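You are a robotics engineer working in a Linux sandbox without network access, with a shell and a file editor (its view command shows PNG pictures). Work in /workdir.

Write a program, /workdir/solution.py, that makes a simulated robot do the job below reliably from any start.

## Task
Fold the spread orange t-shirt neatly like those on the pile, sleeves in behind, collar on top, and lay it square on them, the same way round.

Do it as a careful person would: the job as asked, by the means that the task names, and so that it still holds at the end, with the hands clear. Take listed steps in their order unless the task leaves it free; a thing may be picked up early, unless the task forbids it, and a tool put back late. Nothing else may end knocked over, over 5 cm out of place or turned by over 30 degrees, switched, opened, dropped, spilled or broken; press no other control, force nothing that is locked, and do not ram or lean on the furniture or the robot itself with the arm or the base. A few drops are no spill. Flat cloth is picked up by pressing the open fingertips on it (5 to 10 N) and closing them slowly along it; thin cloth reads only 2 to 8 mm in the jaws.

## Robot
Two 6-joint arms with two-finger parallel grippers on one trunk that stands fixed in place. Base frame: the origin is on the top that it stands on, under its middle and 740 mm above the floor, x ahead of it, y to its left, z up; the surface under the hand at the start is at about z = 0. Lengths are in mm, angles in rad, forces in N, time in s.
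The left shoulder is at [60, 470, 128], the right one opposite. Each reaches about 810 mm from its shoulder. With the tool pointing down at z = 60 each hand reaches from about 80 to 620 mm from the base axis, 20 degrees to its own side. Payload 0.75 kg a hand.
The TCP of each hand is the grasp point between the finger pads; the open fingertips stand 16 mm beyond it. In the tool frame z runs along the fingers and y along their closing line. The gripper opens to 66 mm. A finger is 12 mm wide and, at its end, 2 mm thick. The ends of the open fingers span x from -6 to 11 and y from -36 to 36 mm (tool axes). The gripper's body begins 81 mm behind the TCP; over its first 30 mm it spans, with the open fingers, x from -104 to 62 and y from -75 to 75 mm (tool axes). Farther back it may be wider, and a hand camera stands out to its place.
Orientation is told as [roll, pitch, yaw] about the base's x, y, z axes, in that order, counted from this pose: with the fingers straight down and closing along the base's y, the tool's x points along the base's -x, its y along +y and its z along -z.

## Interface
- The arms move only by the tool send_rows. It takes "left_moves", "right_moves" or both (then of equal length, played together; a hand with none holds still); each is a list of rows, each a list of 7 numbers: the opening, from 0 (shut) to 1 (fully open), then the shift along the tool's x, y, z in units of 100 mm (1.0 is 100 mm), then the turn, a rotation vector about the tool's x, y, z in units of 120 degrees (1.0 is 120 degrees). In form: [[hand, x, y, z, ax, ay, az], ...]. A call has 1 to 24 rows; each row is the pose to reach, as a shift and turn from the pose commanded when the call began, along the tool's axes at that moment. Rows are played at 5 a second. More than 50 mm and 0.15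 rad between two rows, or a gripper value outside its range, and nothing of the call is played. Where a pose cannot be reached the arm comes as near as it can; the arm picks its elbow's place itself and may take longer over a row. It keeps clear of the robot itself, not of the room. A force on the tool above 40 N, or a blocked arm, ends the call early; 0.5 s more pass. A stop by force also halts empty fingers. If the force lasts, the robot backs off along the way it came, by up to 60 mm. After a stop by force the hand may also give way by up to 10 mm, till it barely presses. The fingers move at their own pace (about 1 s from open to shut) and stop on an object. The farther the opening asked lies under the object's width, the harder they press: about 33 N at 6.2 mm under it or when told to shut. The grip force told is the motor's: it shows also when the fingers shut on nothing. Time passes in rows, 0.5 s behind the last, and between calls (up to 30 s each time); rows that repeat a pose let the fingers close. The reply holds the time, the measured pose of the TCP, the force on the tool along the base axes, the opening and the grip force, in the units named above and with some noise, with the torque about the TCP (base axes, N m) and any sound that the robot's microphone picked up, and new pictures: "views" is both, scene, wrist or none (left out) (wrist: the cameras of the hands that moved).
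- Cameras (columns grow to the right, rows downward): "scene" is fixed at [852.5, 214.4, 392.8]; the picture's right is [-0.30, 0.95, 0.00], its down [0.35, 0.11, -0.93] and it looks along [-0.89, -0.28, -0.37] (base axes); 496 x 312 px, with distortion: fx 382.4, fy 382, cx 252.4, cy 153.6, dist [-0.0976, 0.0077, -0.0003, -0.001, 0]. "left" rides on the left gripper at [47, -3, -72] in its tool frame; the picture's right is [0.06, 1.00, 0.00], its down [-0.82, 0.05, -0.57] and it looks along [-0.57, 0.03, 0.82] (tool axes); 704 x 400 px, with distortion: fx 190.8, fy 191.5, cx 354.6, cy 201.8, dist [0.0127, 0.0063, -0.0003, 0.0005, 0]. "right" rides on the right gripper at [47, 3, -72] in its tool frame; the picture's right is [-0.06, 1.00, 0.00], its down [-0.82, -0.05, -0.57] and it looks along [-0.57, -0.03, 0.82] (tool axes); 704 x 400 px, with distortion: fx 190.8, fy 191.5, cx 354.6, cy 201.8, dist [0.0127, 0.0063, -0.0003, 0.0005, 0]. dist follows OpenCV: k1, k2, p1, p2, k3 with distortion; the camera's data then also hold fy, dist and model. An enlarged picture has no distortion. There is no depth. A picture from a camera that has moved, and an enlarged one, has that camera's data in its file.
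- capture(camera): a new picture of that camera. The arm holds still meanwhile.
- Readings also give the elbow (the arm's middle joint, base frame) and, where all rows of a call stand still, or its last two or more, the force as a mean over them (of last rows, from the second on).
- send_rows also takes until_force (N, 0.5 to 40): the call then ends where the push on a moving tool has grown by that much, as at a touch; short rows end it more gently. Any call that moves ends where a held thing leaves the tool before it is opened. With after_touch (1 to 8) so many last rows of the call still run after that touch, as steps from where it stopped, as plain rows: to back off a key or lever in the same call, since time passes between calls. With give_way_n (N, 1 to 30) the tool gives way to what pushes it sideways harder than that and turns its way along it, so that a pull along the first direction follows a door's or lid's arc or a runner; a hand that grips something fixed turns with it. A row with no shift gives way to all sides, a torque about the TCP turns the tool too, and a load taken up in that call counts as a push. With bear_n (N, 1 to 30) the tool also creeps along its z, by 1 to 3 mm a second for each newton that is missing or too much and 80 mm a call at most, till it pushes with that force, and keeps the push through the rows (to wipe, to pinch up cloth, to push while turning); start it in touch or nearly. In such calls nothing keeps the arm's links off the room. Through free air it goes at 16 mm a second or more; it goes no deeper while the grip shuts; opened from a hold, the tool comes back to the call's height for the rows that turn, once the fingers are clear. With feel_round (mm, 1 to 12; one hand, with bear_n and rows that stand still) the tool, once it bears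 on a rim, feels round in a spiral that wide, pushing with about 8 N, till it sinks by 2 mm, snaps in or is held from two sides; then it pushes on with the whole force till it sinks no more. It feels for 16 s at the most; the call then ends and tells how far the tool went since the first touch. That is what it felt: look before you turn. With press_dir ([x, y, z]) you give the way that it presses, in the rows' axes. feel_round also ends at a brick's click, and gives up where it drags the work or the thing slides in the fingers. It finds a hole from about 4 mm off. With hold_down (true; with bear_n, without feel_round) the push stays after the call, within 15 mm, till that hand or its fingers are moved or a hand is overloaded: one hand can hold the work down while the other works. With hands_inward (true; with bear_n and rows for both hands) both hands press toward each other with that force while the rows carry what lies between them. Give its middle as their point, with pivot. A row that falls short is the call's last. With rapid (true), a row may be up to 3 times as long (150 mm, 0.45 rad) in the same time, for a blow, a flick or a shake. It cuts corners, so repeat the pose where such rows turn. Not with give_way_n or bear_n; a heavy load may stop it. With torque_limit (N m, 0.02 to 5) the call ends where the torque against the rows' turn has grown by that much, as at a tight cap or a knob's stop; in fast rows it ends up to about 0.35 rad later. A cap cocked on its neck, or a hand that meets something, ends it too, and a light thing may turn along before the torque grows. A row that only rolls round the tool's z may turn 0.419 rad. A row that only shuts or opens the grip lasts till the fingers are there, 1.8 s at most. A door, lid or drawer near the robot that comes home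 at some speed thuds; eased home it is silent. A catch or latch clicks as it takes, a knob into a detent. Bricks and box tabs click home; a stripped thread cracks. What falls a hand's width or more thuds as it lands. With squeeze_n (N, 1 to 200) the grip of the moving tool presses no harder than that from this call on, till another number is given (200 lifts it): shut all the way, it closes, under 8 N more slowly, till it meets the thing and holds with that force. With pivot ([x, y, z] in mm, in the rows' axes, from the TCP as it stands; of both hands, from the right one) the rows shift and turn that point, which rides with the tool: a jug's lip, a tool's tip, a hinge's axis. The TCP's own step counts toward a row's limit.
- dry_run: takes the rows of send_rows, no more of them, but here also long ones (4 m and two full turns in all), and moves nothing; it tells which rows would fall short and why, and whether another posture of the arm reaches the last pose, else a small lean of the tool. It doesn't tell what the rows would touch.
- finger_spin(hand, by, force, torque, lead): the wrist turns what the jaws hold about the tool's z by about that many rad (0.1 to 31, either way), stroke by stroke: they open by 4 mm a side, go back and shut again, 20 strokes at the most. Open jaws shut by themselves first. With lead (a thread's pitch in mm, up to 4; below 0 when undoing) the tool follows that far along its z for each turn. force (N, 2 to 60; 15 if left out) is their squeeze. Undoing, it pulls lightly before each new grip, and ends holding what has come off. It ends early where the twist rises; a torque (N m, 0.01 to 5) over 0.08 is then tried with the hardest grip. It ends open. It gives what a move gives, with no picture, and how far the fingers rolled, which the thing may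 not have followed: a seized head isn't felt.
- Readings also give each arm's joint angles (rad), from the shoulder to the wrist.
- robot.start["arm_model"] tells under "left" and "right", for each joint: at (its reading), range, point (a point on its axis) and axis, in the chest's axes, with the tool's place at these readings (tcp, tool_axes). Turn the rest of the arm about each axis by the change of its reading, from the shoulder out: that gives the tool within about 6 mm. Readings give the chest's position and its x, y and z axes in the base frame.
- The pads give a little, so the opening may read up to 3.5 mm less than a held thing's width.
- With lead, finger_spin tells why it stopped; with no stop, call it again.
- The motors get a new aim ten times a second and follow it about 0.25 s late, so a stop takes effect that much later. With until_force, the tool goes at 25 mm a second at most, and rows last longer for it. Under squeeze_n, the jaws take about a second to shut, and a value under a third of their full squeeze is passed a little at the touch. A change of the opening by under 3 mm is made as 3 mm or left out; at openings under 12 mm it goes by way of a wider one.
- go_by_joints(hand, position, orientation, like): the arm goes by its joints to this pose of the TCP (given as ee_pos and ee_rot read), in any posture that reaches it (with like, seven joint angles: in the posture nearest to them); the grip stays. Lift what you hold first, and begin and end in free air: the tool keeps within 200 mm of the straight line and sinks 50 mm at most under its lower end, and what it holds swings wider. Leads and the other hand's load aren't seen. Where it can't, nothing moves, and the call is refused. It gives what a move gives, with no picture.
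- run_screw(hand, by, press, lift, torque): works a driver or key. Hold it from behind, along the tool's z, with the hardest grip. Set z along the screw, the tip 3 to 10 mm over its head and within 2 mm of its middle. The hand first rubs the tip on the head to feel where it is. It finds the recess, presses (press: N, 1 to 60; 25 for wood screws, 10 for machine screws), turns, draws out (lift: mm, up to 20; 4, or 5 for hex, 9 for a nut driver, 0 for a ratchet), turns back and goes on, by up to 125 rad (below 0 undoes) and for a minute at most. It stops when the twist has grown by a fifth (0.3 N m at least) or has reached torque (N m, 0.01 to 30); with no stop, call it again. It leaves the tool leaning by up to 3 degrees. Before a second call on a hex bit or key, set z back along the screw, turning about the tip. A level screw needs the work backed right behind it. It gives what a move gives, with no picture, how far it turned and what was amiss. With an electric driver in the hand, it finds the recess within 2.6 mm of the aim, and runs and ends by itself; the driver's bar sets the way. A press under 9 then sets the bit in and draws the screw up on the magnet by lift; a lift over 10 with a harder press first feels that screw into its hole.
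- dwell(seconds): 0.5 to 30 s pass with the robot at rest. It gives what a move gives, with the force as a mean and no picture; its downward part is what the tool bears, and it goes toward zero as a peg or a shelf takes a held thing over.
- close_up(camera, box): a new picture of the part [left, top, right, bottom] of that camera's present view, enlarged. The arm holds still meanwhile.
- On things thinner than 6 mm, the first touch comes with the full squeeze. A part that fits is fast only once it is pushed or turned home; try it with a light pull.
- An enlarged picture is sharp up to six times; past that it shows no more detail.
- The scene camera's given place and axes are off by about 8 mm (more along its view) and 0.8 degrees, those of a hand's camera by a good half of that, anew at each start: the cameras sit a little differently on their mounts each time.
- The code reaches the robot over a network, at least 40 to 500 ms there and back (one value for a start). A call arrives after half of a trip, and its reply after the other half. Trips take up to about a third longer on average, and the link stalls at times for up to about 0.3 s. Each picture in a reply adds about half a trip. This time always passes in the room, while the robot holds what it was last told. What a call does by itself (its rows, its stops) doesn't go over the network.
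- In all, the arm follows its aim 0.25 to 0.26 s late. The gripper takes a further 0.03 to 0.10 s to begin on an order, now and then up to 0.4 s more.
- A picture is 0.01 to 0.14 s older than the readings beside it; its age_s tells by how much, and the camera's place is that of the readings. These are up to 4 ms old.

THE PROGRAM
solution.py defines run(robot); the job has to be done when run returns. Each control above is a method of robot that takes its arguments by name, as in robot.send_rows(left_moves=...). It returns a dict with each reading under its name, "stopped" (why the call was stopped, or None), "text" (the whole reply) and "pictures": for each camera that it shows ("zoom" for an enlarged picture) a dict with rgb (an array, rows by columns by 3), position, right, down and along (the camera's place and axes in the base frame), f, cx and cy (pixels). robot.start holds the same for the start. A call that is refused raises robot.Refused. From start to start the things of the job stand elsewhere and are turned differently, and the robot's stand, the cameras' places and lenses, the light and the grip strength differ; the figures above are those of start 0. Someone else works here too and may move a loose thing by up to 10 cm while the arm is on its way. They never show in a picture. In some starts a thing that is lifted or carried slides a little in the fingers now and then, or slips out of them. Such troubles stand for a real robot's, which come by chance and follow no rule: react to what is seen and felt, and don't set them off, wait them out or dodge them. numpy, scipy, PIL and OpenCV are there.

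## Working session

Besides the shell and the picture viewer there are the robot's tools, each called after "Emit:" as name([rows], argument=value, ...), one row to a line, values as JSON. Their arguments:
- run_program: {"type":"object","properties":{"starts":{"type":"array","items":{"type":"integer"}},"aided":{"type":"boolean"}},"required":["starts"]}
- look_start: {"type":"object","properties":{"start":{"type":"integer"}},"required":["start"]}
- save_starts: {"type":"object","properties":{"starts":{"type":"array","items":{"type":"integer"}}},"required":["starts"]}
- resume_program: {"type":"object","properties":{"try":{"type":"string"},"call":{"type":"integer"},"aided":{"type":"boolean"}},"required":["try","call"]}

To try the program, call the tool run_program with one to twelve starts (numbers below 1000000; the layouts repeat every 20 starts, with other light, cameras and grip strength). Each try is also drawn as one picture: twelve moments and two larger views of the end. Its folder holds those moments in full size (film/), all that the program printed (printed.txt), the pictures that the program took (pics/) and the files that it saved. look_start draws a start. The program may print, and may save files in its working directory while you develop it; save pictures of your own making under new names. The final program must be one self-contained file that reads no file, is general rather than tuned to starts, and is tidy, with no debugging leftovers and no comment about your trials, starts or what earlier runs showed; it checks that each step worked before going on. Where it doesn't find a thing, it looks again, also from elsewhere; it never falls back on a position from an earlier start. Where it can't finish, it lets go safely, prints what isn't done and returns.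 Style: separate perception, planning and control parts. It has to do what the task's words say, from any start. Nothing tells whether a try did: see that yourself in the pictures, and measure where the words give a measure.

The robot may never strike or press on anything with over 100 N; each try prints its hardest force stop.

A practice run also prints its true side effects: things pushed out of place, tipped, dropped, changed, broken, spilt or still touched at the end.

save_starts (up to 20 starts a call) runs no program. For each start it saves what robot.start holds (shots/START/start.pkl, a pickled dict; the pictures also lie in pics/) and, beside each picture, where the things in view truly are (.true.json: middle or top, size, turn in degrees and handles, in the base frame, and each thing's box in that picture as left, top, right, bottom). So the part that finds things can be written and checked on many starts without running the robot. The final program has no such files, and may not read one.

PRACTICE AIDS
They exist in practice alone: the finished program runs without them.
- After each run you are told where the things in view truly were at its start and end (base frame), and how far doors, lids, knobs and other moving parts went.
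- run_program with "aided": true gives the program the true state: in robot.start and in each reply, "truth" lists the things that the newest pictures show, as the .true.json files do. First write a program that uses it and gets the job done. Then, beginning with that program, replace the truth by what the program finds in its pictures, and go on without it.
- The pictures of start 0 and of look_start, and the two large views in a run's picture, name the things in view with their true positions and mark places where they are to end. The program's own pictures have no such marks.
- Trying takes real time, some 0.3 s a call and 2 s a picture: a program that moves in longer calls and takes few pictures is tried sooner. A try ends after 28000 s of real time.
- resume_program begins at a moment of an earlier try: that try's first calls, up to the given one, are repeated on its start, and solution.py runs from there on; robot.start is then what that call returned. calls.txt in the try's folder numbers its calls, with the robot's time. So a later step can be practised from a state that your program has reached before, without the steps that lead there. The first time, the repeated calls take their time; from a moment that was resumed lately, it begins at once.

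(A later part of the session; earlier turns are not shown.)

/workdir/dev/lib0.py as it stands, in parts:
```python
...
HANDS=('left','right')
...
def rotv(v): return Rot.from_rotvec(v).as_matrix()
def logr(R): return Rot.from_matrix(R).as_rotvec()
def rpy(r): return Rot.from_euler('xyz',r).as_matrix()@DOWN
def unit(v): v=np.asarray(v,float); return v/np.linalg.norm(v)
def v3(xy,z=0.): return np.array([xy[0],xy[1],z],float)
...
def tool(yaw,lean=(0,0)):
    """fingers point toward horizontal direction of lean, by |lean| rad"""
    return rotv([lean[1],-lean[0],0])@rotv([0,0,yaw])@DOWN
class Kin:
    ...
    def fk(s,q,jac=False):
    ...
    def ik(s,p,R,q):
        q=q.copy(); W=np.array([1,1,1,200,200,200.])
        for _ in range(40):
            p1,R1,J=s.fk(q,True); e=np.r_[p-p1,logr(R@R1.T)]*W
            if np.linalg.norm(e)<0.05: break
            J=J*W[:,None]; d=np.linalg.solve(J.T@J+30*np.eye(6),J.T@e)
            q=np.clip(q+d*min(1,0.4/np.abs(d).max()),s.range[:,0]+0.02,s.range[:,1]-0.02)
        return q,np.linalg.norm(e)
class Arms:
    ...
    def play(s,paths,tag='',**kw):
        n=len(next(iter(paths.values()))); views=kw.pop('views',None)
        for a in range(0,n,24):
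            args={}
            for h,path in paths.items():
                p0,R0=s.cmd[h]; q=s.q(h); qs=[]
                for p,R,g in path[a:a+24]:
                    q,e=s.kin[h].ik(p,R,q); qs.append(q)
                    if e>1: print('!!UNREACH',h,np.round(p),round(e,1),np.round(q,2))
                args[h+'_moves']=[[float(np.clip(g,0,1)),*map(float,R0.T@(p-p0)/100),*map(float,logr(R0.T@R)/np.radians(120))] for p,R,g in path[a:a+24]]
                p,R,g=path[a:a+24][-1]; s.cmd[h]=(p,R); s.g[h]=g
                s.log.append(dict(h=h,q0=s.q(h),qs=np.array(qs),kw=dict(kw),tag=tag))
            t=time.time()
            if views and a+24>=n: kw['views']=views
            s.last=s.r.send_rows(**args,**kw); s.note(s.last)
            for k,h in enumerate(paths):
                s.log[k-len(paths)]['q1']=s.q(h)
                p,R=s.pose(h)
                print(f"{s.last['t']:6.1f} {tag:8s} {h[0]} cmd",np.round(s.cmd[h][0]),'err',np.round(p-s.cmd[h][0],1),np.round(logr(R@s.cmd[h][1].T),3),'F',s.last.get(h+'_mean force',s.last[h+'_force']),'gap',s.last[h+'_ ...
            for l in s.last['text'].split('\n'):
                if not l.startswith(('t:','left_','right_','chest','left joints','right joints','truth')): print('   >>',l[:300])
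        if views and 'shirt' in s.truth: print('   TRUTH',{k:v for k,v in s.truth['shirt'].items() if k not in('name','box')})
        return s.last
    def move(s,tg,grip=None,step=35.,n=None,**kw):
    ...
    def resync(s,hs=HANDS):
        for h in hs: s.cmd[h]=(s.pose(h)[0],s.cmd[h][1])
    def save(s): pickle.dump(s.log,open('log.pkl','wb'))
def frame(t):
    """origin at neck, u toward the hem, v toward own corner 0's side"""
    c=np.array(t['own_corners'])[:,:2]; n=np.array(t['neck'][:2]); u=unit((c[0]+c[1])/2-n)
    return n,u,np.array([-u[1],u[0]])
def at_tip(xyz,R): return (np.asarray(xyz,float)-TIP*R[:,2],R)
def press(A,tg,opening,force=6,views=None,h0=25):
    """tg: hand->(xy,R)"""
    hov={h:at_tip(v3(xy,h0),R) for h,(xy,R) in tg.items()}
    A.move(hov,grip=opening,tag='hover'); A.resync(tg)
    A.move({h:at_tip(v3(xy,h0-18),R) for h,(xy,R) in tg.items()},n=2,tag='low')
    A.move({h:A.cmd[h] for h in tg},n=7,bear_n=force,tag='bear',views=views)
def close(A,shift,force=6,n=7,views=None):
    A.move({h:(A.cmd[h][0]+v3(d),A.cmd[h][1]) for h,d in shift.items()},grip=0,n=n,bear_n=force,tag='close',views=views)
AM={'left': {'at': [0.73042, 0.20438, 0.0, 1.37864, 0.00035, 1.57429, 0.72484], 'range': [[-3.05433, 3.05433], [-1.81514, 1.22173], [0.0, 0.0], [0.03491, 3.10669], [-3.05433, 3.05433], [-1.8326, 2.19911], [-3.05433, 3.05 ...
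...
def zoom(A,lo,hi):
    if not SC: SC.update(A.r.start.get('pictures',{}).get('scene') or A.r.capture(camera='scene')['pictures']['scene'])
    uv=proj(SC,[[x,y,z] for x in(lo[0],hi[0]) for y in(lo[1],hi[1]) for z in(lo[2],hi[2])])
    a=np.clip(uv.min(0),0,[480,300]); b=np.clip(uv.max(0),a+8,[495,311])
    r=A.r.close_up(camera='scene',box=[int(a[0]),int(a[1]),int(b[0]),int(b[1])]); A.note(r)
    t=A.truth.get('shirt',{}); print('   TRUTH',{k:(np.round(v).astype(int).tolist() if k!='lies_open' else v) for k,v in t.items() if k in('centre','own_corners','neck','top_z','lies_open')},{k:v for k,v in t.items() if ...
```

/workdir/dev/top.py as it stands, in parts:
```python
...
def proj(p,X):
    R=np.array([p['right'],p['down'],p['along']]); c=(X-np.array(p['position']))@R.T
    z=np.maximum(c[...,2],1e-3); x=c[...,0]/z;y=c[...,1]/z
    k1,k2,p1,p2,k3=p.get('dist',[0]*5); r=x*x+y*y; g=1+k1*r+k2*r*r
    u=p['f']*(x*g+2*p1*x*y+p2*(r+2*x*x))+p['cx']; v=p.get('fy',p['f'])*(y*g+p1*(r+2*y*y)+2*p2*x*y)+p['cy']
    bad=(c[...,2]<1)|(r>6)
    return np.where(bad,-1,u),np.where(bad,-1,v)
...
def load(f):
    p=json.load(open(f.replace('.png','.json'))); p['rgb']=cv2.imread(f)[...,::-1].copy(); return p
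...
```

View /workdir/dev/v.png

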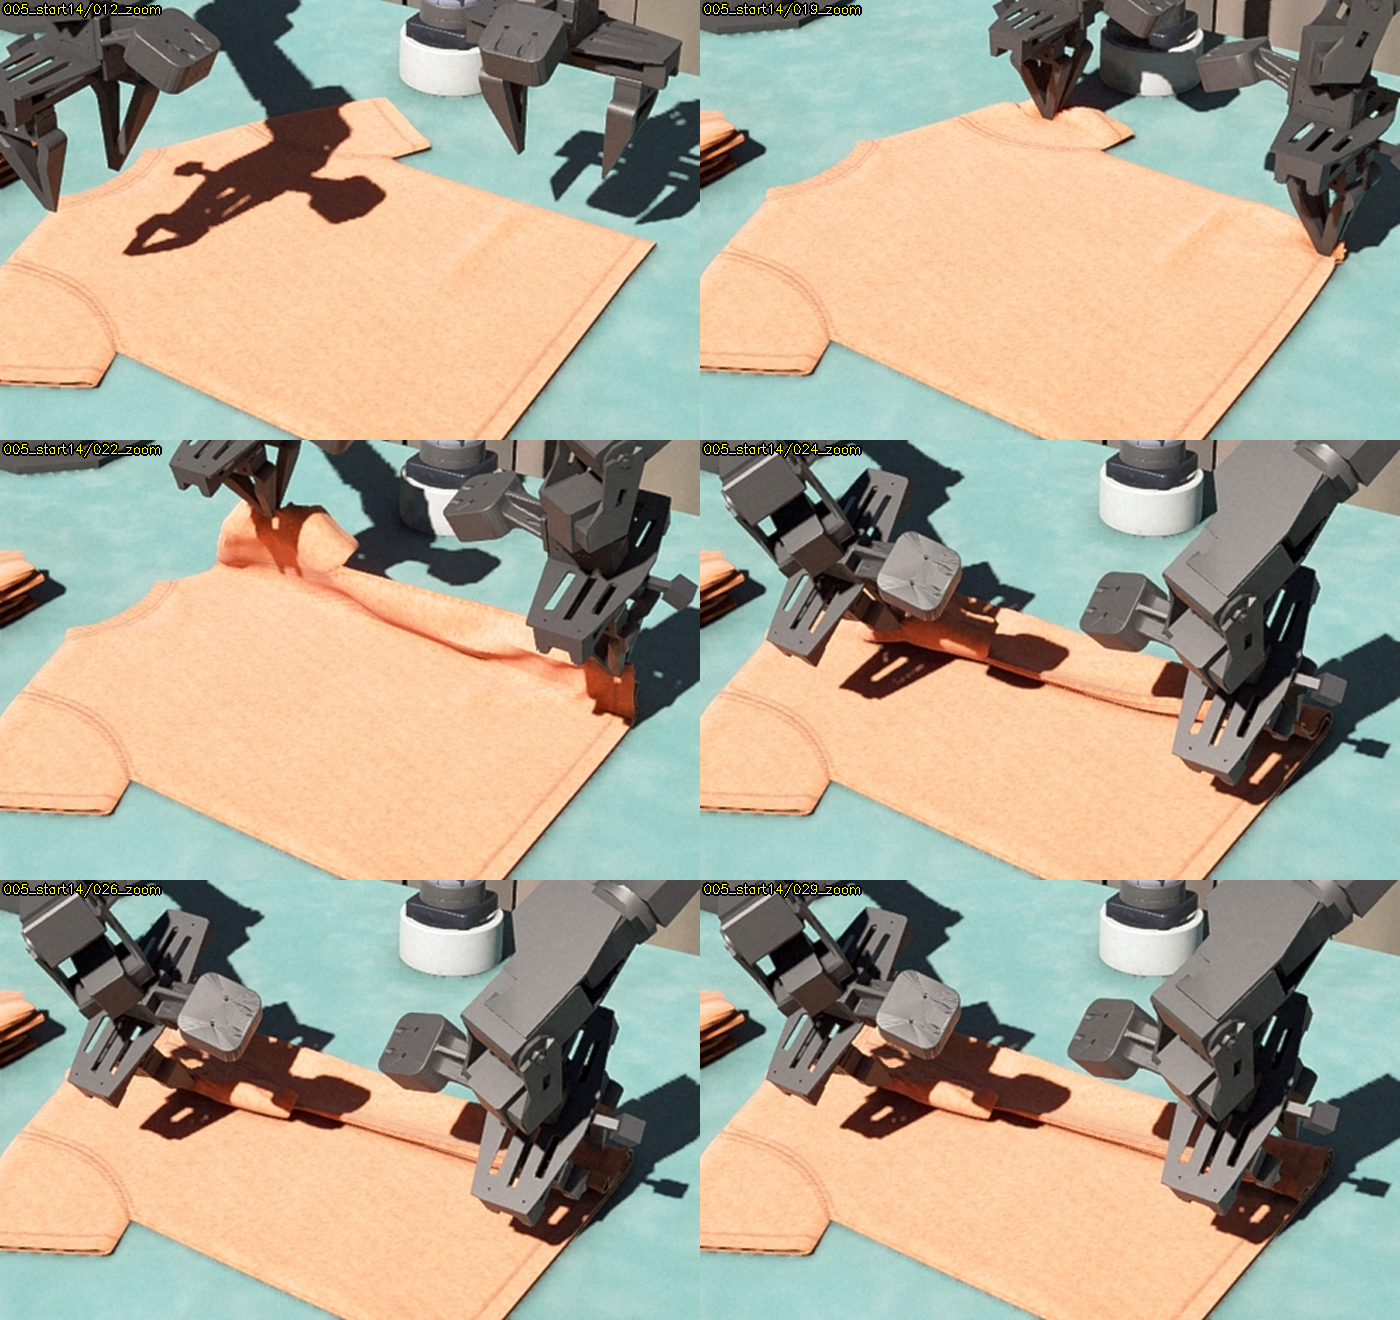

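View /workdir/dev/v2.png

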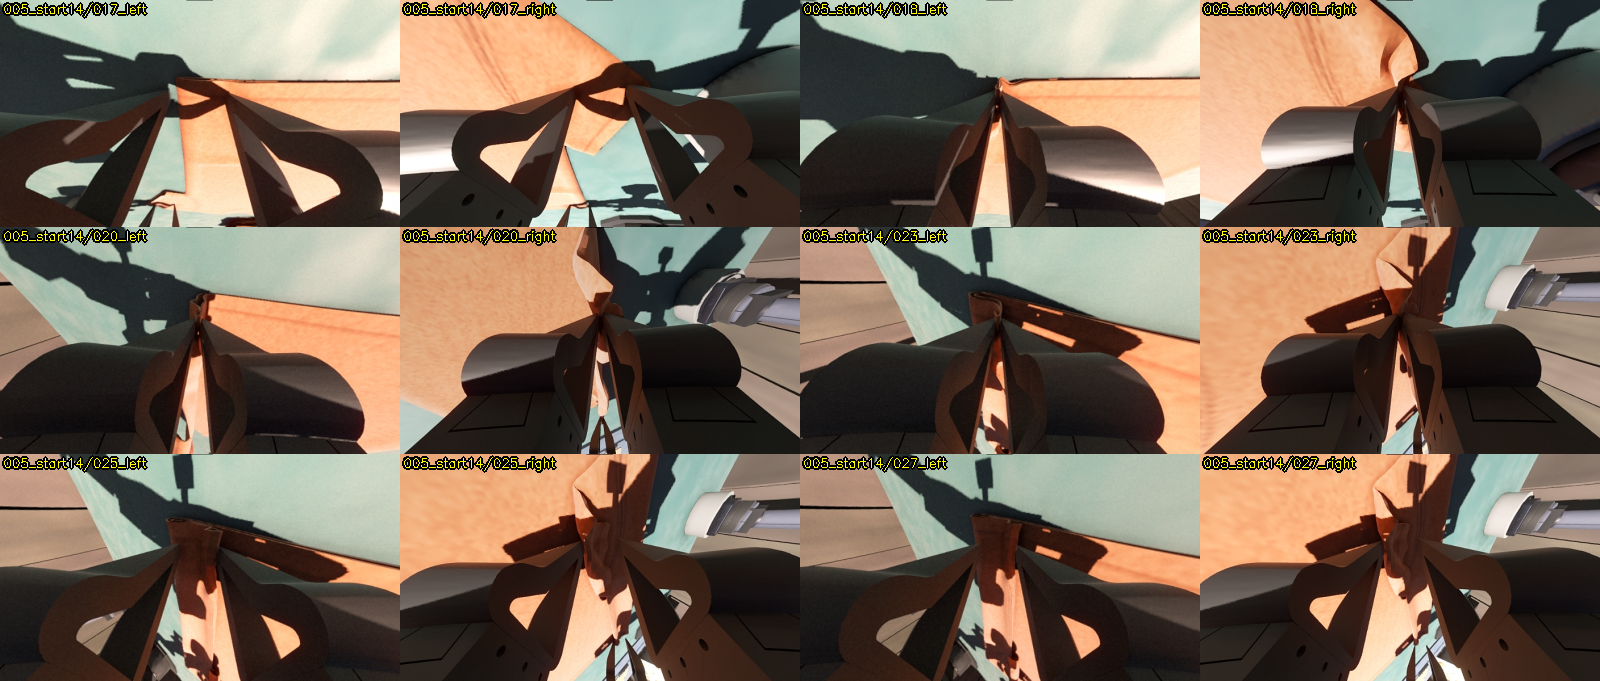

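```bash
cd /workdir && python3 - <<'E'
s=open('dev/lib0.py').read()
s+='''
SG={'left':-1.,'right':1.}
def aik(h,p,R):
    s=SG[h]; d=p-199.7*R[:,2]-np.array([60,-470*s,128.]); a,b=305.9,300.
    psi=np.arctan2(d[1],d[0]); D=np.linalg.norm(d)
    be=np.arccos(np.clip((D*D-a*a-b*b)/(2*a*b),-1,1)); up=np.arctan2(np.hypot(d[0],d[1]),d[2])-np.arctan2(b*np.sin(be),a+b*np.cos(be))
    f=np.array([np.cos(psi)*np.sin(up+be),np.sin(psi)*np.sin(up+be),np.cos(up+be)]); n=np.array([-np.sin(psi),np.cos(psi),0]); z=R[:,2]
    n1=unit(np.cross(f,z))
    q=np.array([s*psi,up-0.196,be+0.196,s*np.arctan2(np.cross(n,n1)@f,n@n1),np.arccos(np.clip(f@z,-1,1)),s*np.arctan2(np.cross(n1,R[:,1])@z,n1@R[:,1])])
    return q,D
def margin(h,p,R):
    q,D=aik(h,p,R)
    return min((596-D)/300,1.17-q[1],2.12-q[4],q[4]-0.25,2.98-abs(q[5]),2.98-abs(q[3]),3.0-q[2])
def need_pitch(h,poses,lo=0.):
    """poses: list of (tip,R); smallest pitch about the closing line that reaches all"""
    for a in np.arange(lo,1.0,0.05):
        if all(margin(h,*at_tip(t,R@rotv([0,-a,0])))>0 for t,R in poses): return a
    print('!! no pitch',h); return 0.5
def pit(R,a): return R@rotv([0,-a,0])
def lookpose(h,xy,z,yaw=0,pitch=0.45):
    p=v3(xy,z); R=pit(tool(yaw),-pitch); S=np.array([60,-470*SG[h],z])
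    while margin(h,p,R)<0: p=p+5*unit(S-p)
    return p,R
'''
s=s.replace("""q,e=s.kin[h].ik(p,R,q); qs.append(q)
                    if e>1: print('!!UNREACH',h,np.round(p),round(e,1),np.round(q,2))""","""q,e=aik(h,p,R); qs.append(q)
                    if margin(h,p,R)<-0.03: print('!!UNREACH',h,np.round(p),round(e,1),np.round(q,2))""")
s=s.replace("""        if views and 'shirt' in s.truth: print('   TRUTH',{k:v for k,v in s.truth['shirt'].items() if k not in('name','box')})\n""","")
s=s.replace("in('centre','own_corners','neck','top_z','lies_open')}","in('centre','corners','own_corners','neck','top_z','lies_open')}")
open('dev/lib0.py','w').write(s)
import sys; sys.path.insert(0,'dev')
from lib0 import *
k={h:Kin(AM[h],np.array([0,0,128.])) for h in HANDS}
for h in HANDS:
    q=np.array([.5,.4,1.2,.6,1.1,-2.]); print(np.round(aik(h,*k[h].fk(q))[0]-q,4))
print(pit(tool(0),.3)[:,2]); print(lookpose('left',(330,150),200,-1.2),lookpose('right',(330,-60),200,1.2))
E
cat > dev/e4.py <<'E'
def run(robot):
    A=Arms(robot)
    Z=lambda: zoom(A,(100,-130,0),(450,290,60))
    A.move({'left':(A.cmd['left'][0]+[20,0,60],tool(-1.57,(-.4,0))),'right':(A.cmd['right'][0]+[20,0,60],tool(1.57,(-.4,.3)))},n=4)
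    A.move({'left':lookpose('left',(330,150),170,-1.3,.3),'right':lookpose('right',(330,-60),170,1.3,.3)},grip=1,views='wrist');Z()
E
cat dev/lib0.py dev/e4.py > solution.py; tail -2 runs/005_start14/calls.txt
```

```text
[-0.0002  0.0002 -0.0001  0.0009  0.0004  0.0002]
[-0.0003  0.0004 -0.0002  0.001   0.0002  0.0001]
[ 0.29552021  0.         -0.95533649]
(array([330., 150., 200.]), array([[-0.32628399,  0.93203909, -0.15761313],
       [ 0.83925189,  0.36235775,  0.40540488],
       [ 0.43496553,  0.        , -0.9004471 ]])) (array([ 291.50066013, -118.46196054,  200.        ]), array([[-0.32628399, -0.93203909, -0.15761313],
       [-0.83925189,  0.36235775, -0.40540488],
       [ 0.43496553,  0.        , -0.9004471 ]]))
22 31.3 s send_rows
23 31.6 s close_up
```

```bash
cd /workdir && cat > dev/t.py <<'E'
import sys; sys.path.insert(0,'dev')
from top import *
from scipy.optimize import least_squares
from scipy.spatial.transform import Rotation as Rot
p=load('runs/003_start4/pics/002_left.png')
X=np.array([[198,-65,3],[277,434,3],[605,296,2],[151,198,2.]]); uv=np.array([[195.5,86],[470,163],[377,302.5],[355,74]])
def mod(x):
    q=dict(p);R=Rot.from_rotvec(x[:3]).as_matrix()
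    for k in('right','down','along'): q[k]=R@np.array(p[k])
    q['position']=np.array(p['position'])+x[3:]; return q
r=least_squares(lambda x:np.r_[(np.array(proj(mod(x),X)).T-uv).ravel(),x[3:]/20],np.zeros(6)); print(r.x,r.fun)
q=mod(r.x); n=X[3]; u=(np.array([579.5,131.5,2])-n);u/=np.linalg.norm(u); v=np.array([-u[1],u[0],0])
U,V=np.meshgrid(np.arange(-50,470,.5),np.arange(-300,300,.5),indexing='ij')
a,b=proj(q,n+U[...,None]*u+V[...,None]*v); im=cv2.remap(p['rgb'],a.astype('f4'),b.astype('f4'),cv2.INTER_CUBIC)
im[::100]=0; im[:,::100]=0
cv2.imwrite('dev/v.png',im[...,::-1])
E
python3 dev/t.py
```

```text
[ 7.28290038e-03 -5.78077371e-02  4.81647695e-02 -2.96603157e+01
 -3.49301160e+00 -9.52144929e+00] [ 0.23963711 -0.68624907  0.1175052   0.02905651  0.52164641  0.01693075
 -0.73366955  0.52565469 -1.48301579 -0.17465058 -0.47607246]
```

View /workdir/dev/v.png

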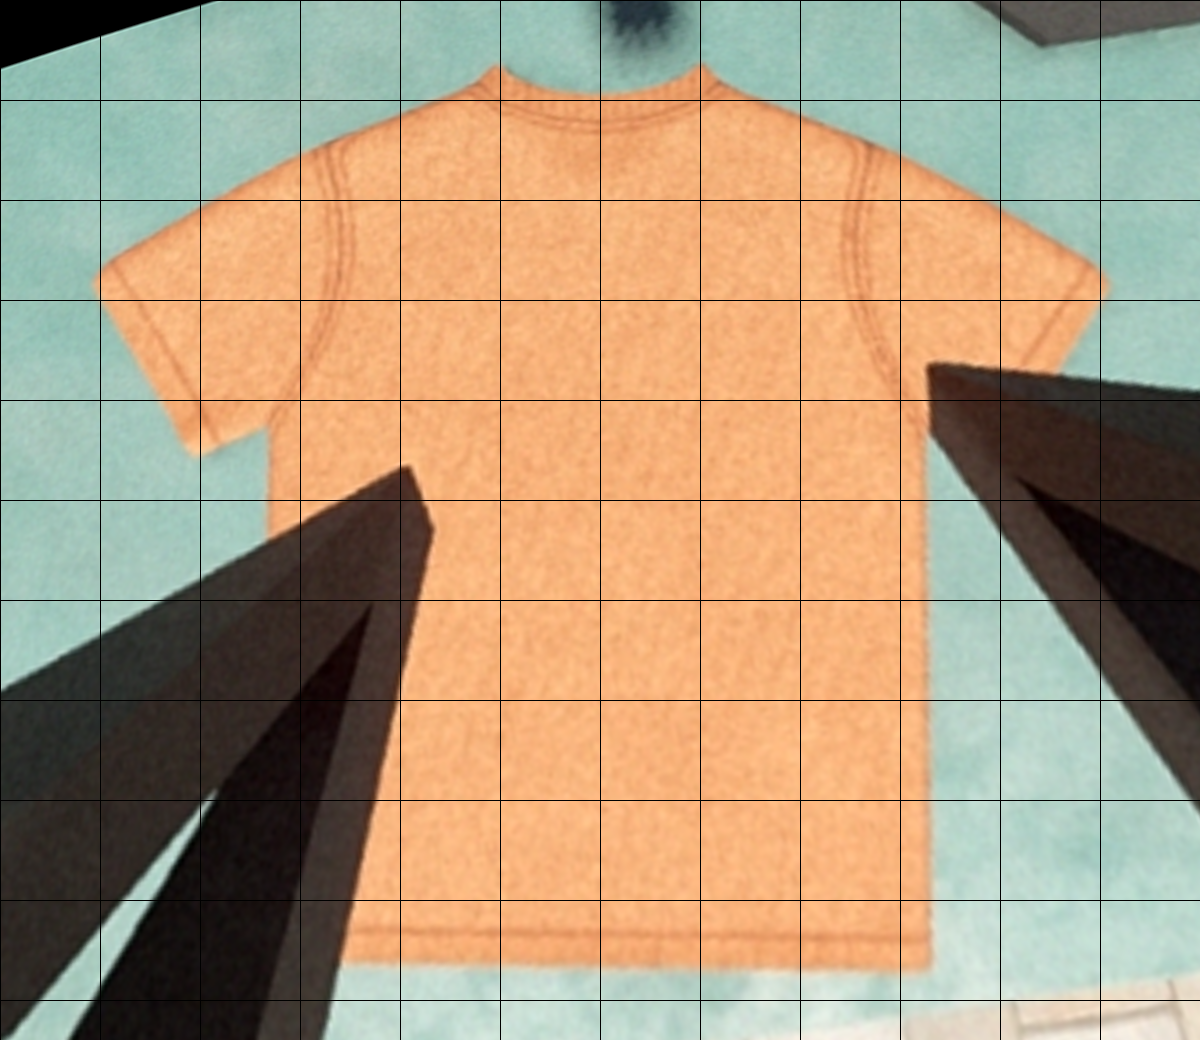

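```bash
cd /workdir && cat >> dev/lib0.py <<'E'
def ang(d): return np.arctan2(d[1],d[0])
def rot2(a): return np.array([[np.cos(a),-np.sin(a)],[np.sin(a),np.cos(a)]])
def slide(A,pts,yaw,c0,c1,turn,Z,spread=4,h0=25,force=3,opening=1.,lo=0):
    mid=sum(pts.values())/len(pts)
    def P(h,f):
        p=pts[h]+(unit(pts[h]-mid)*spread*min(1,6*f) if len(pts)>1 else 0)
        return v3(c0+(c1-c0)*f+rot2(turn*f)@(p-c0)), tool(yaw[h]+turn*f)
    N=int(min(24,max(6,abs(turn)/0.1,max(np.linalg.norm(P(h,1)[0]-P(h,0)[0]) for h in pts)/18)))
    F=np.linspace(0,1,N+1)
    pt={h:need_pitch(h,[P(h,f) for f in F]+[(P(h,f)[0]+[0,0,70],P(h,f)[1]) for f in(0,1)],lo) for h in pts}; print('pitch',pt)
    Q=lambda h,f,z=0: at_tip(P(h,f)[0]+[0,0,z],pit(P(h,f)[1],pt[h]))
    A.move({h:Q(h,0,70) for h in pts},tag='over')
    press(A,{h:(P(h,0)[0],Q(h,0)[1]) for h in pts},opening,force=force,h0=h0)
    off={h:A.cmd[h][0]-Q(h,0)[0] for h in pts}
    A.play({h:[(Q(h,f)[0]+off[h],Q(h,f)[1],opening) for f in F[1:]] for h in pts},bear_n=force,tag='turn')
    A.move({h:(A.cmd[h][0]+[0,0,70],A.cmd[h][1]) for h in pts},tag='up'); A.resync(pts); Z()
def look(A,c,Z=None):
    A.move({'left':lookpose('left',(c[0],c[1]+130),170,-1.4,.3),'right':lookpose('right',(c[0],c[1]-130),170,1.4,.3)},grip=1,views='wrist',tag='look',step=48)
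    if Z: Z()
def fold(A,G,line,out,Z,opening=0.65,lean=0.7,zend=18,k=0.7,lo=0,h0=25,N=12,gap=0.45):
    """G: hand->(inner finger xy, outward closing dir); line: point on fold line; out: unit normal toward flap"""
    w=opening*33; yaw={}; pt={}; tw={}
    r={h:(G[h][0]-line)@out for h in G}
    def pose(h,f,p0):
        th=np.pi*f; xy=p0-out*r[h]*(1-np.cos(th)); z=k*r[h]*np.sin(th)+zend*f
        return v3(xy,z),tool(yaw[h]-2*tw[h]*f,rot2(-tw[h])@out*lean*f)
    for h,(g,d) in G.items():
        e=np.array([-d[1],d[0]]); e=e*np.sign(e@(g-[60,-470*SG[h]])); yaw[h]=ang(e)
        tw[h]=np.arcsin(out[0]*d[1]-out[1]*d[0])
        ps=[pose(h,f,g) for f in np.linspace(0,1,9)]
        pt[h]=need_pitch(h,ps+[(v3(g+w*d,60),tool(yaw[h])),(ps[-1][0]-50*ps[-1][1][:,2]+[0,0,20],ps[-1][1])],lo)
    print('pitch',pt)
    R={h:pit(tool(yaw[h]),pt[h]) for h in G}
    A.move({h:at_tip(v3(g+w*d,60),R[h]) for h,(g,d) in G.items()},grip=opening,tag='over',step=48)
    press(A,{h:(g+w*d,R[h]) for h,(g,d) in G.items()},opening,force=5,views='wrist',h0=h0)
    close(A,{h:-d*w for h,(g,d) in G.items()},force=5,n=6); Z()
    A.resync(G)
    p0={h:(A.pose(h)[0]+TIP*R[h][:,2])[:2] for h in G}
    for a,b in((0,.5),(.5,1)):
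        A.play({h:[(*at_tip(pose(h,f,p0[h])[0],pit(pose(h,f,p0[h])[1],pt[h])),0.) for f in np.linspace(a,b,N//2+1)[1:]] for h in G},tag='fold')
        if a==0: Z()
    A.move({h:A.cmd[h] for h in G},grip=gap,n=1,tag='open')
    A.move({h:(A.cmd[h][0]-50*A.cmd[h][1][:,2]+[0,0,20],A.cmd[h][1]) for h in G},n=3,tag='away')
E
cat > dev/e5.py <<'E'
def run(robot):
    A=Arms(robot)
    var=A.truth['shirt']['centre'][0]>360
    Z=lambda: zoom(A,(150,-160,0),(480,280,40))
    n,u,v=frame(A.truth['shirt']); a0=ang(u)
    slide(A,{'left':n+130*u+120*v,'right':n+280*u-120*v},{'left':a0,'right':a0+np.pi/2},n+220*u,np.array([320,55.]),-np.pi/2-a0,Z)
    look(A,(320,55))
    n,u,v=frame(A.truth['shirt'])
    for side in(-1,1):
        out=side*v; c=np.array(A.truth['shirt']['own_corners'])[:,:2]; hem,tip=(c[0],c[3]) if side>0 else (c[1],c[2])
        d=0.478*u+0.878*out; e=0.878*u-0.478*out
        S=(tip+45*e-33*d,d) if var else (tip+12*u-40*out,out)
        fold(A,{'left':S,'right':(hem-30*u-33*out,out)},hem-72*out,out,Z)
        look(A,(320,55),Z)
    A.save()
E
cat dev/lib0.py dev/e5.py > solution.py
cat > dev/mock.py <<'E'
import sys,json,pickle,numpy as np; sys.path.insert(0,'/workdir')
import solution as S
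class M:
    def __init__(s,i):
        s.start=pickle.load(open(f'/workdir/shots/{i}/start.pkl','rb')); s.start['truth']=json.load(open(f'/workdir/shots/{i}/pics/000_scene.true.json'))['things']; s.s=dict(s.start)
    def send_rows(s,**k):
        s.s=dict(s.s)
        for h in S.HANDS:
            if h+'_moves' in k:
                rows=np.array([[0]*7]+k[h+'_moves'])
                for a,b in zip(rows,rows[1:]):
                    assert np.linalg.norm(a[1:4]-b[1:4])<=0.5,'step'
                    assert np.linalg.norm(S.logr(S.rotv(a[4:]*2.0944).T@S.rotv(b[4:]*2.0944)))<=0.15,'turn'
                r=rows[-1]; R=S.rpy(s.s[h+'_ee_rot']); p=np.array(s.s[h+'_ee_pos'])+R@r[1:4]*100; R=R@S.rotv(r[4:]*np.radians(120))
                s.s[h+'_ee_pos']=list(p); s.s[h+'_ee_rot']=list(S.Rot.from_matrix(R@S.DOWN).as_euler('xyz')); n=len(rows)
        s.s['t']+=0.5+0.2*n
        return s.s
    def close_up(s,**k): return s.s
    capture=close_up
S.run(M(int(sys.argv[1])))
E
for i in 4 14; do python3 dev/mock.py $i | grep -e '!!' -e pitch -e look | cut -c1-100; done
```

```text
pitch {'left': np.float64(0.0), 'right': np.float64(0.25)}
  14.7 look     l cmd [320. 185. 170.] err [0. 0. 0.] [ 0.  0. -0.] F [0.1, -0.6, 1.0] gap 66.0  rea
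  14.7 look     r cmd [320. -75. 170.] err [-0.  0.  0.] [ 0. -0.  0.] F [1.1, -0.6, 0.6] gap 66.0  
!! no pitch right
pitch {'left': np.float64(0.0), 'right': 0.5}
!!UNREACH right [519. -16.  74.] 605.8 [ 0.91  1.16  0.23 -0.43  1.5   1.04]
!!UNREACH right [520.  -5.  21.] 606.8 [ 0.92  1.26  0.2  -0.44  1.44  1.08]
!!UNREACH right [521.  -2.  21.] 609.9 [ 0.92  1.26  0.2  -0.44  1.44  1.08]
!!UNREACH right [521.   2.  21.] 613.1 [ 0.92  1.26  0.2  -0.44  1.44  1.08]
!!UNREACH right [522.   5.  21.] 616.2 [ 0.93  1.26  0.2  -0.44  1.44  1.09]
!!UNREACH right [522.   8.  23.] 627.2 [ 0.94  1.26  0.2  -0.47  1.49  1.07]
!!UNREACH right [523.  12.  31.] 641.2 [ 0.95  1.25  0.2  -0.49  1.55  1.05]
!!UNREACH right [524.  19.  38.] 657.1 [ 0.96  1.25  0.2  -0.52  1.61  1.03]
!!UNREACH right [525.  28.  43.] 674.4 [ 0.97  1.25  0.2  -0.55  1.66  1.01]
!!UNREACH right [527.  38.  47.] 692.6 [ 0.98  1.25  0.2  -0.58  1.71  0.99]
!!UNREACH right [529.  49.  49.] 711.0 [ 1.    1.25  0.2  -0.61  1.75  0.97]
!!UNREACH right [530.  59.  50.] 729.1 [ 1.01  1.26  0.2  -0.63  1.79  0.95]
!!UNREACH right [532.  69.  48.] 746.2 [ 1.02  1.27  0.2  -0.66  1.83  0.93]
!!UNREACH right [533.  78.  45.] 761.8 [ 1.03  1.28  0.2  -0.69  1.87  0.91]
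!!UNREACH right [534.  85.  40.] 775.4 [ 1.04  1.3   0.2  -0.72  1.9   0.88]
!!UNREACH right [535.  89.  35.] 786.6 [ 1.04  1.31  0.2  -0.75  1.93  0.86]
!!UNREACH right [535.  91.  29.] 795.2 [ 1.05  1.33  0.2  -0.78  1.96  0.83]
!!UNREACH right [535.  91.  29.] 795.2 [ 1.05  1.33  0.2  -0.78  1.96  0.83]
!!UNREACH right [529. 102.  47.] 802.2 [ 1.06  1.31  0.2  -0.79  1.99  0.83]
!!UNREACH right [522. 112.  64.] 809.6 [ 1.07  1.29  0.2  -0.79  2.01  0.82]
!!UNREACH right [516. 123.  82.] 817.6 [ 1.09  1.27  0.2  -0.79  2.04  0.81]
!!UNREACH right [500. 107.  90.] 790.3 [ 1.09  1.24  0.2  -0.75  2.02  0.7 ]
!!UNREACH right [483.  90.  97.] 764.2 [ 1.09  1.22  0.2  -0.7   2.01  0.6 ]
!!UNREACH right [467.  74. 104.] 739.4 [ 1.09  1.19  0.2  -0.65  2.01  0.49]
!!UNREACH right [451.  57. 112.] 715.9 [ 1.09  1.17  0.2  -0.6   2.01  0.38]
!!UNREACH right [434.  41. 119.] 693.9 [ 1.09  1.14  0.2  -0.54  2.02  0.27]
!!UNREACH right [418.  24. 126.] 673.2 [ 1.08  1.11  0.2  -0.49  2.04  0.16]
!!UNREACH right [402.   8. 133.] 654.0 [ 1.07  1.09  0.2  -0.43  2.06  0.05]
!!UNREACH right [385.  -9. 141.] 636.1 [ 1.07  1.06  0.2  -0.37  2.09 -0.05]
!!UNREACH right [369. -25. 148.] 619.5 [ 1.06  1.03  0.2  -0.31  2.13 -0.15]
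  33.1 look     l cmd [320. 185. 170.] err [ 0. -0.  0.] [ 0.  0. -0.] F [0.1, -0.6, 1.0] gap 66.0  
  33.1 look     r cmd [320. -75. 170.] err [-0.  0. -0.] [ 0. -0. -0.] F [1.1, -0.6, 0.6] gap 66.0  
!! no pitch right
pitch {'left': np.float64(0.0), 'right': 0.5}
!!UNREACH right [358. -19. 155.] 617.3 [ 1.03  1.01  0.2  -0.13  2.12 -0.19]
!!UNREACH right [377.   9. 148.] 637.8 [ 1.03  1.03  0.2  -0.13  2.04 -0.07]
!!UNREACH right [396.  37. 140.] 658.6 [ 1.03  1.05  0.2  -0.14  1.97  0.05]
!!UNREACH right [415.  66. 133.] 679.8 [ 1.03  1.07  0.2  -0.16  1.91  0.17]
!!UNREACH right [434.  94. 126.] 701.7 [ 1.04  1.09  0.2  -0.18  1.84  0.3 ]
!!UNREACH right [452. 122. 118.] 724.4 [ 1.04  1.12  0.2  -0.21  1.78  0.42]
!!UNREACH right [471. 150. 111.] 748.0 [ 1.05  1.14  0.2  -0.25  1.72  0.55]
!!UNREACH right [490. 178. 104.] 772.8 [ 1.06  1.16  0.2  -0.28  1.67  0.68]
!!UNREACH right [509. 206.  96.] 798.9 [ 1.06  1.18  0.2  -0.33  1.63  0.81]
!!UNREACH right [528. 234.  89.] 826.4 [ 1.07  1.2   0.2  -0.37  1.59  0.94]
!!UNREACH right [547. 262.  81.] 855.3 [ 1.08  1.22  0.2  -0.42  1.56  1.08]
!!UNREACH right [566. 290.  74.] 885.8 [ 1.08  1.24  0.2  -0.47  1.54  1.21]
!!UNREACH right [566. 290.  39.] 881.7 [ 1.08  1.28  0.2  -0.47  1.5   1.23]
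!!UNREACH right [566. 290.  30.] 880.9 [ 1.08  1.29  0.2  -0.47  1.49  1.23]
!!UNREACH right [566. 290.  21.] 880.1 [ 1.08  1.3   0.2  -0.47  1.48  1.24]
!!UNREACH right [566. 290.  21.] 880.1 [ 1.08  1.3   0.2  -0.47  1.48  1.24]
!!UNREACH right [566. 290.  21.] 880.1 [ 1.08  1.3   0.2  -0.47  1.48  1.24]
!!UNREACH right [566. 290.  21.] 880.1 [ 1.08  1.3   0.2  -0.47  1.48  1.24]
!!UNREACH right [566. 290.  21.] 880.1 [ 1.08  1.3   0.2  -0.47  1.48  1.24]
!!UNREACH right [566. 290.  21.] 880.1 [ 1.08  1.3   0.2  -0.47  1.48  1.24]
!!UNREACH right [566. 290.  21.] 880.1 [ 1.08  1.3   0.2  -0.47  1.48  1.24]
!!UNREACH right [566. 290.  21.] 880.1 [ 1.08  1.3   0.2  -0.47  1.48  1.24]
!!UNREACH right [565. 287.  21.] 876.8 [ 1.08  1.3   0.2  -0.47  1.48  1.24]
!!UNREACH right [565. 283.  21.] 873.4 [ 1.08  1.3   0.2  -0.47  1.48  1.24]
!!UNREACH right [564. 280.  21.] 870.0 [ 1.08  1.3   0.2  -0.47  1.48  1.24]
!!UNREACH right [564. 276.  21.] 866.7 [ 1.08  1.3   0.2  -0.47  1.48  1.23]
!!UNREACH right [563. 273.  21.] 863.3 [ 1.08  1.3   0.2  -0.47  1.48  1.23]
!!UNREACH right [563. 269.  21.] 859.9 [ 1.07  1.3   0.2  -0.47  1.48  1.23]
!!UNREACH right [562. 267.  23.] 848.4 [ 1.07  1.29  0.2  -0.45  1.43  1.25]
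!!UNREACH right [562. 262.  31.] 835.1 [ 1.06  1.28  0.2  -0.44  1.39  1.27]
!!UNREACH right [561. 255.  38.] 819.7 [ 1.06  1.27  0.2  -0.42  1.35  1.28]
!!UNREACH right [559. 247.  43.] 802.5 [ 1.05  1.27  0.2  -0.4   1.3   1.3 ]
!!UNREACH right [558. 237.  47.] 784.1 [ 1.04  1.26  0.2  -0.38  1.25  1.31]
!!UNREACH right [556. 226.  49.] 765.0 [ 1.03  1.26  0.2  -0.36  1.2   1.32]
!!UNREACH right [554. 215.  50.] 745.9 [ 1.02  1.26  0.2  -0.34  1.14  1.33]
!!UNREACH right [553. 205.  48.] 727.6 [ 1.01  1.27  0.2  -0.33  1.08  1.35]
!!UNREACH right [551. 196.  45.] 710.5 [ 1.    1.28  0.2  -0.31  1.02  1.36]
!!UNREACH right [550. 190.  40.] 695.5 [ 0.99  1.29  0.2  -0.29  0.96  1.38]
!!UNREACH right [550. 185.  35.] 682.9 [ 0.98  1.31  0.2  -0.28  0.89  1.39]
!!UNREACH right [549. 183.  29.] 673.1 [ 0.97  1.32  0.2  -0.26  0.82  1.41]
!!UNREACH right [549. 183.  29.] 673.1 [ 0.97  1.32  0.2  -0.26  0.82  1.41]
!!UNREACH right [540. 175.  47.] 662.4 [ 0.98  1.3   0.2  -0.26  0.85  1.41]
!!UNREACH right [531. 167.  64.] 652.2 [ 0.98  1.27  0.2  -0.26  0.88  1.41]
!!UNREACH right [521. 159.  82.] 642.6 [ 0.99  1.24  0.2  -0.26  0.91  1.4 ]
!!UNREACH right [508. 143.  88.] 630.9 [ 0.97  1.21  0.2  -0.16  0.98  1.22]
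!!UNREACH right [494. 128.  94.] 621.7 [ 0.96  1.18  0.2  -0.08  1.06  1.06]
!!UNREACH right [481. 112. 100.] 614.7 [ 0.95  1.16  0.2  -0.02  1.15  0.91]
!!UNREACH right [468.  97. 106.] 609.5 [0.94 1.13 0.2  0.03 1.25 0.78]
!!UNREACH right [454.  81. 112.] 605.9 [0.93 1.11 0.2  0.07 1.35 0.65]
  52.1 look     l cmd [320. 185. 170.] err [ 0. -0. -0.] [ 0.  0. -0.] F [0.1, -0.6, 1.0] gap 66.0  
  52.1 look     r cmd [320. -75. 170.] err [-0.  0. -0.] [ 0. -0. -0.] F [1.1, -0.6, 0.6] gap 66.0  
pitch {'left': np.float64(0.0), 'right': np.float64(0.30000000000000004)}
  14.7 look     l cmd [320. 185. 170.] err [0. 0. 0.] [ 0.  0. -0.] F [0.4, 0.9, -0.5] gap 65.9  rea
  14.7 look     r cmd [320. -75. 170.] err [ 0. -0. -0.] [-0.  0. -0.] F [-0.3, -0.1, 0.6] gap 65.9 
!! no pitch left
!! no pitch right
pitch {'left': 0.5, 'right': 0.5}
!!UNREACH right [524. -20.  82.] 608.5 [ 0.88  1.15  0.2  -0.36  1.53  0.82]
!!UNREACH right [543. -15.  74.] 617.5 [ 0.88  1.18  0.2  -0.41  1.48  0.96]
!!UNREACH right [543. -15.  57.] 614.3 [ 0.88  1.21  0.2  -0.41  1.46  0.97]
!!UNREACH right [543. -15.  39.] 611.6 [ 0.88  1.23  0.2  -0.42  1.43  0.98]
!!UNREACH right [543. -15.  30.] 610.4 [ 0.88  1.25  0.2  -0.42  1.42  0.99]
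!!UNREACH right [543. -15.  21.] 609.3 [ 0.88  1.26  0.2  -0.42  1.41  1.  ]
!!UNREACH right [543. -15.  21.] 609.3 [ 0.88  1.26  0.2  -0.42  1.41  1.  ]
!!UNREACH right [543. -15.  21.] 609.3 [ 0.88  1.26  0.2  -0.42  1.41  1.  ]
!!UNREACH right [543. -15.  21.] 609.3 [ 0.88  1.26  0.2  -0.42  1.41  1.  ]
!!UNREACH right [543. -15.  21.] 609.3 [ 0.88  1.26  0.2  -0.42  1.41  1.  ]
!!UNREACH right [543. -15.  21.] 609.3 [ 0.88  1.26  0.2  -0.42  1.41  1.  ]
!!UNREACH right [543. -15.  21.] 609.3 [ 0.88  1.26  0.2  -0.42  1.41  1.  ]
!!UNREACH right [543. -15.  21.] 609.3 [ 0.88  1.26  0.2  -0.42  1.41  1.  ]
!!UNREACH right [543. -12.  21.] 612.2 [ 0.88  1.26  0.2  -0.42  1.41  1.  ]
!!UNREACH right [544.  -8.  21.] 615.2 [ 0.88  1.26  0.2  -0.42  1.41  1.  ]
!!UNREACH right [544.  -5.  21.] 618.2 [ 0.89  1.26  0.2  -0.42  1.41  1.01]
!!UNREACH right [544.  -1.  21.] 621.2 [ 0.89  1.26  0.2  -0.42  1.41  1.01]
!!UNREACH right [545.   2.  21.] 624.2 [ 0.89  1.27  0.2  -0.42  1.41  1.01]
!!UNREACH right [545.   6.  21.] 627.2 [ 0.89  1.27  0.2  -0.42  1.41  1.02]
!!UNREACH right [545.   8.  23.] 637.7 [ 0.91  1.27  0.2  -0.45  1.46  1.  ]
!!UNREACH right [546.  13.  31.] 651.1 [ 0.92  1.26  0.2  -0.48  1.51  0.98]
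!!UNREACH right [547.  20.  38.] 666.4 [ 0.93  1.25  0.2  -0.51  1.57  0.96]
!!UNREACH right [548.  29.  43.] 683.1 [ 0.95  1.25  0.2  -0.54  1.62  0.95]
!!UNREACH right [549.  39.  47.] 700.6 [ 0.96  1.25  0.2  -0.58  1.67  0.93]
!!UNREACH right [550.  49.  49.] 718.5 [ 0.97  1.25  0.2  -0.61  1.71  0.91]
!!UNREACH left [285. 155.  78.] 467.1 [ 0.66  0.5   1.58  0.6   1.62 -3.13]
!!UNREACH right [551.  60.  50.] 736.0 [ 0.99  1.26  0.2  -0.64  1.75  0.89]
!!UNREACH right [552.  70.  48.] 752.6 [ 1.    1.27  0.2  -0.67  1.79  0.87]
!!UNREACH right [553.  79.  45.] 767.7 [ 1.01  1.29  0.2  -0.7   1.83  0.86]
!!UNREACH right [554.  86.  40.] 780.8 [ 1.02  1.3   0.2  -0.73  1.86  0.83]
!!UNREACH right [554.  90.  35.] 791.7 [ 1.02  1.32  0.2  -0.76  1.89  0.81]
!!UNREACH right [555.  92.  29.] 800.1 [ 1.03  1.33  0.2  -0.8   1.92  0.79]
!!UNREACH right [555.  92.  29.] 800.1 [ 1.03  1.33  0.2  -0.8   1.92  0.79]
!!UNREACH right [548. 103.  47.] 806.4 [ 1.04  1.31  0.2  -0.8   1.94  0.78]
!!UNREACH right [541. 113.  64.] 813.2 [ 1.06  1.29  0.2  -0.8   1.97  0.77]
!!UNREACH right [534. 123.  82.] 820.5 [ 1.07  1.27  0.2  -0.81  1.99  0.77]
!!UNREACH left [324. 195.  91.] 463.5 [0.52 0.45 1.6  0.57 1.62 3.02]
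!!UNREACH left [324. 194.  95.] 455.9 [ 0.52  0.4   1.63  0.57  1.56 -3.14]
!!UNREACH right [523. 113.  87.] 803.8 [ 1.07  1.25  0.2  -0.78  1.99  0.7 ]
!!UNREACH right [513. 103.  91.] 787.5 [ 1.07  1.24  0.2  -0.75  1.98  0.64]
!!UNREACH right [502.  93.  95.] 771.7 [ 1.08  1.22  0.2  -0.72  1.98  0.58]
!!UNREACH right [491.  84. 100.] 756.3 [ 1.08  1.21  0.2  -0.69  1.98  0.51]
!!UNREACH right [480.  74. 104.] 741.5 [ 1.08  1.19  0.2  -0.66  1.98  0.45]
!!UNREACH right [470.  64. 109.] 727.1 [ 1.08  1.18  0.2  -0.62  1.98  0.38]
!!UNREACH right [459.  54. 113.] 713.3 [ 1.07  1.16  0.2  -0.59  1.99  0.32]
!!UNREACH right [448.  44. 117.] 699.9 [ 1.07  1.15  0.2  -0.56  1.99  0.26]
!!UNREACH right [438.  34. 122.] 687.1 [ 1.07  1.13  0.2  -0.52  2.    0.19]
!!UNREACH right [427.  24. 126.] 674.8 [ 1.07  1.11  0.2  -0.49  2.02  0.13]
!!UNREACH right [416.  14. 131.] 663.0 [ 1.07  1.1   0.2  -0.45  2.03  0.07]
!!UNREACH right [406.   4. 135.] 651.7 [ 1.06  1.08  0.2  -0.42  2.05  0.01]
!!UNREACH right [395.  -6. 139.] 640.8 [ 1.06  1.07  0.2  -0.38  2.07 -0.05]
!!UNREACH right [384. -16. 144.] 630.5 [ 1.06  1.05  0.2  -0.35  2.09 -0.11]
!!UNREACH right [373. -25. 148.] 620.5 [ 1.05  1.03  0.2  -0.31  2.12 -0.17]
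!!UNREACH right [363. -35. 152.] 611.0 [ 1.05  1.02  0.2  -0.28  2.14 -0.23]
  34.7 look     l cmd [320. 185. 170.] err [ 0. -0.  0.] [ 0.  0. -0.] F [0.4, 0.9, -0.5] gap 65.9  
  34.7 look     r cmd [320. -75. 170.] err [0. 0. 0.] [-0.  0.  0.] F [-0.3, -0.1, 0.6] gap 65.9  re
!! no pitch right
pitch {'left': np.float64(0.0), 'right': 0.5}
!!UNREACH right [363. -14. 154.] 621.6 [ 1.02  1.01  0.2  -0.13  2.1  -0.18]
!!UNREACH right [384.  17. 146.] 644.3 [ 1.02  1.03  0.2  -0.13  2.02 -0.05]
!!UNREACH right [405.  48. 138.] 667.3 [ 1.03  1.06  0.2  -0.14  1.95  0.07]
!!UNREACH right [427.  78. 130.] 690.9 [ 1.03  1.08  0.2  -0.16  1.87  0.2 ]
!!UNREACH right [448. 109. 122.] 715.2 [ 1.03  1.11  0.2  -0.19  1.8   0.33]
!!UNREACH right [470. 139. 114.] 740.6 [ 1.04  1.13  0.2  -0.22  1.74  0.46]
!!UNREACH right [491. 170. 106.] 767.1 [ 1.05  1.15  0.2  -0.26  1.68  0.6 ]
!!UNREACH right [512. 201.  98.] 795.1 [ 1.05  1.17  0.2  -0.31  1.62  0.74]
!!UNREACH right [534. 231.  90.] 824.6 [ 1.06  1.2   0.2  -0.35  1.58  0.88]
!!UNREACH right [555. 262.  82.] 855.7 [ 1.07  1.22  0.2  -0.41  1.54  1.02]
!!UNREACH right [576. 293.  74.] 888.7 [ 1.07  1.24  0.2  -0.46  1.51  1.16]
!!UNREACH right [576. 293.  57.] 886.5 [ 1.07  1.26  0.2  -0.46  1.49  1.17]
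!!UNREACH right [576. 293.  39.] 884.6 [ 1.07  1.28  0.2  -0.46  1.48  1.18]
!!UNREACH right [576. 293.  30.] 883.7 [ 1.07  1.29  0.2  -0.46  1.47  1.19]
!!UNREACH right [576. 293.  21.] 883.0 [ 1.07  1.3   0.2  -0.46  1.46  1.19]
!!UNREACH right [576. 293.  21.] 883.0 [ 1.07  1.3   0.2  -0.46  1.46  1.19]
!!UNREACH right [576. 293.  21.] 883.0 [ 1.07  1.3   0.2  -0.46  1.46  1.19]
!!UNREACH right [576. 293.  21.] 883.0 [ 1.07  1.3   0.2  -0.46  1.46  1.19]
!!UNREACH right [576. 293.  21.] 883.0 [ 1.07  1.3   0.2  -0.46  1.46  1.19]
!!UNREACH right [576. 293.  21.] 883.0 [ 1.07  1.3   0.2  -0.46  1.46  1.19]
!!UNREACH right [576. 293.  21.] 883.0 [ 1.07  1.3   0.2  -0.46  1.46  1.19]
!!UNREACH right [576. 293.  21.] 883.0 [ 1.07  1.3   0.2  -0.46  1.46  1.19]
!!UNREACH right [576. 289.  21.] 879.7 [ 1.07  1.3   0.2  -0.46  1.46  1.19]
!!UNREACH right [576. 286.  21.] 876.4 [ 1.07  1.3   0.2  -0.46  1.46  1.19]
!!UNREACH right [575. 282.  21.] 873.1 [ 1.07  1.3   0.2  -0.46  1.46  1.19]
!!UNREACH right [575. 278.  21.] 869.8 [ 1.07  1.3   0.2  -0.46  1.46  1.18]
!!UNREACH right [574. 275.  21.] 866.5 [ 1.06  1.3   0.2  -0.46  1.45  1.18]
!!UNREACH right [574. 271.  21.] 863.3 [ 1.06  1.3   0.2  -0.46  1.45  1.18]
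!!UNREACH right [574. 269.  23.] 852.0 [ 1.06  1.29  0.2  -0.44  1.41  1.2 ]
!!UNREACH right [573. 264.  31.] 839.0 [ 1.05  1.28  0.2  -0.42  1.36  1.21]
!!UNREACH right [572. 258.  38.] 823.9 [ 1.04  1.27  0.2  -0.4   1.32  1.23]
!!UNREACH right [571. 249.  43.] 807.2 [ 1.03  1.27  0.2  -0.38  1.28  1.24]
!!UNREACH right [570. 239.  47.] 789.2 [ 1.02  1.26  0.2  -0.35  1.23  1.25]
!!UNREACH right [569. 228.  49.] 770.7 [ 1.01  1.26  0.2  -0.33  1.18  1.26]
!!UNREACH right [568. 217.  50.] 752.1 [ 1.    1.26  0.2  -0.31  1.12  1.27]
!!UNREACH right [567. 207.  48.] 734.3 [ 0.99  1.27  0.2  -0.28  1.06  1.28]
!!UNREACH right [566. 198.  45.] 717.8 [ 0.97  1.28  0.2  -0.26  1.    1.29]
!!UNREACH right [565. 191.  40.] 703.2 [ 0.96  1.29  0.2  -0.24  0.94  1.3 ]
!!UNREACH right [565. 187.  35.] 691.1 [ 0.96  1.31  0.2  -0.22  0.87  1.31]
!!UNREACH right [564. 185.  29.] 681.6 [ 0.95  1.32  0.2  -0.2   0.81  1.32]
!!UNREACH right [564. 185.  29.] 681.6 [ 0.95  1.32  0.2  -0.2   0.81  1.32]
!!UNREACH right [555. 176.  47.] 670.7 [ 0.95  1.3   0.2  -0.19  0.83  1.32]
!!UNREACH right [546. 168.  64.] 660.3 [ 0.96  1.27  0.2  -0.19  0.86  1.31]
!!UNREACH right [538. 159.  82.] 650.4 [ 0.96  1.24  0.2  -0.19  0.89  1.31]
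!!UNREACH right [523. 144.  88.] 638.9 [ 0.95  1.21  0.2  -0.1   0.97  1.14]
!!UNREACH right [509. 128.  94.] 629.8 [ 0.93  1.19  0.2  -0.03  1.06  0.98]
!!UNREACH right [494. 112. 100.] 622.7 [0.92 1.16 0.2  0.03 1.15 0.85]
!!UNREACH right [480.  97. 106.] 617.3 [0.92 1.13 0.2  0.07 1.25 0.72]
!!UNREACH right [465.  81. 112.] 613.2 [0.91 1.11 0.2  0.09 1.36 0.6 ]
!!UNREACH right [451.  66. 117.] 610.3 [0.91 1.09 0.2  0.11 1.46 0.5 ]
!!UNREACH right [436.  50. 123.] 607.9 [0.91 1.07 0.2  0.12 1.56 0.39]
!!UNREACH right [422.  34. 129.] 605.9 [0.91 1.05 0.2  0.11 1.66 0.29]
  53.7 look     l cmd [320. 185. 170.] err [-0. -0. -0.] [ 0.  0. -0.] F [0.4, 0.9, -0.5] gap 65.9  
  53.7 look     r cmd [320. -75. 170.] err [0. 0. 0.] [-0.  0.  0.] F [-0.3, -0.1, 0.6] gap 65.9  re
```

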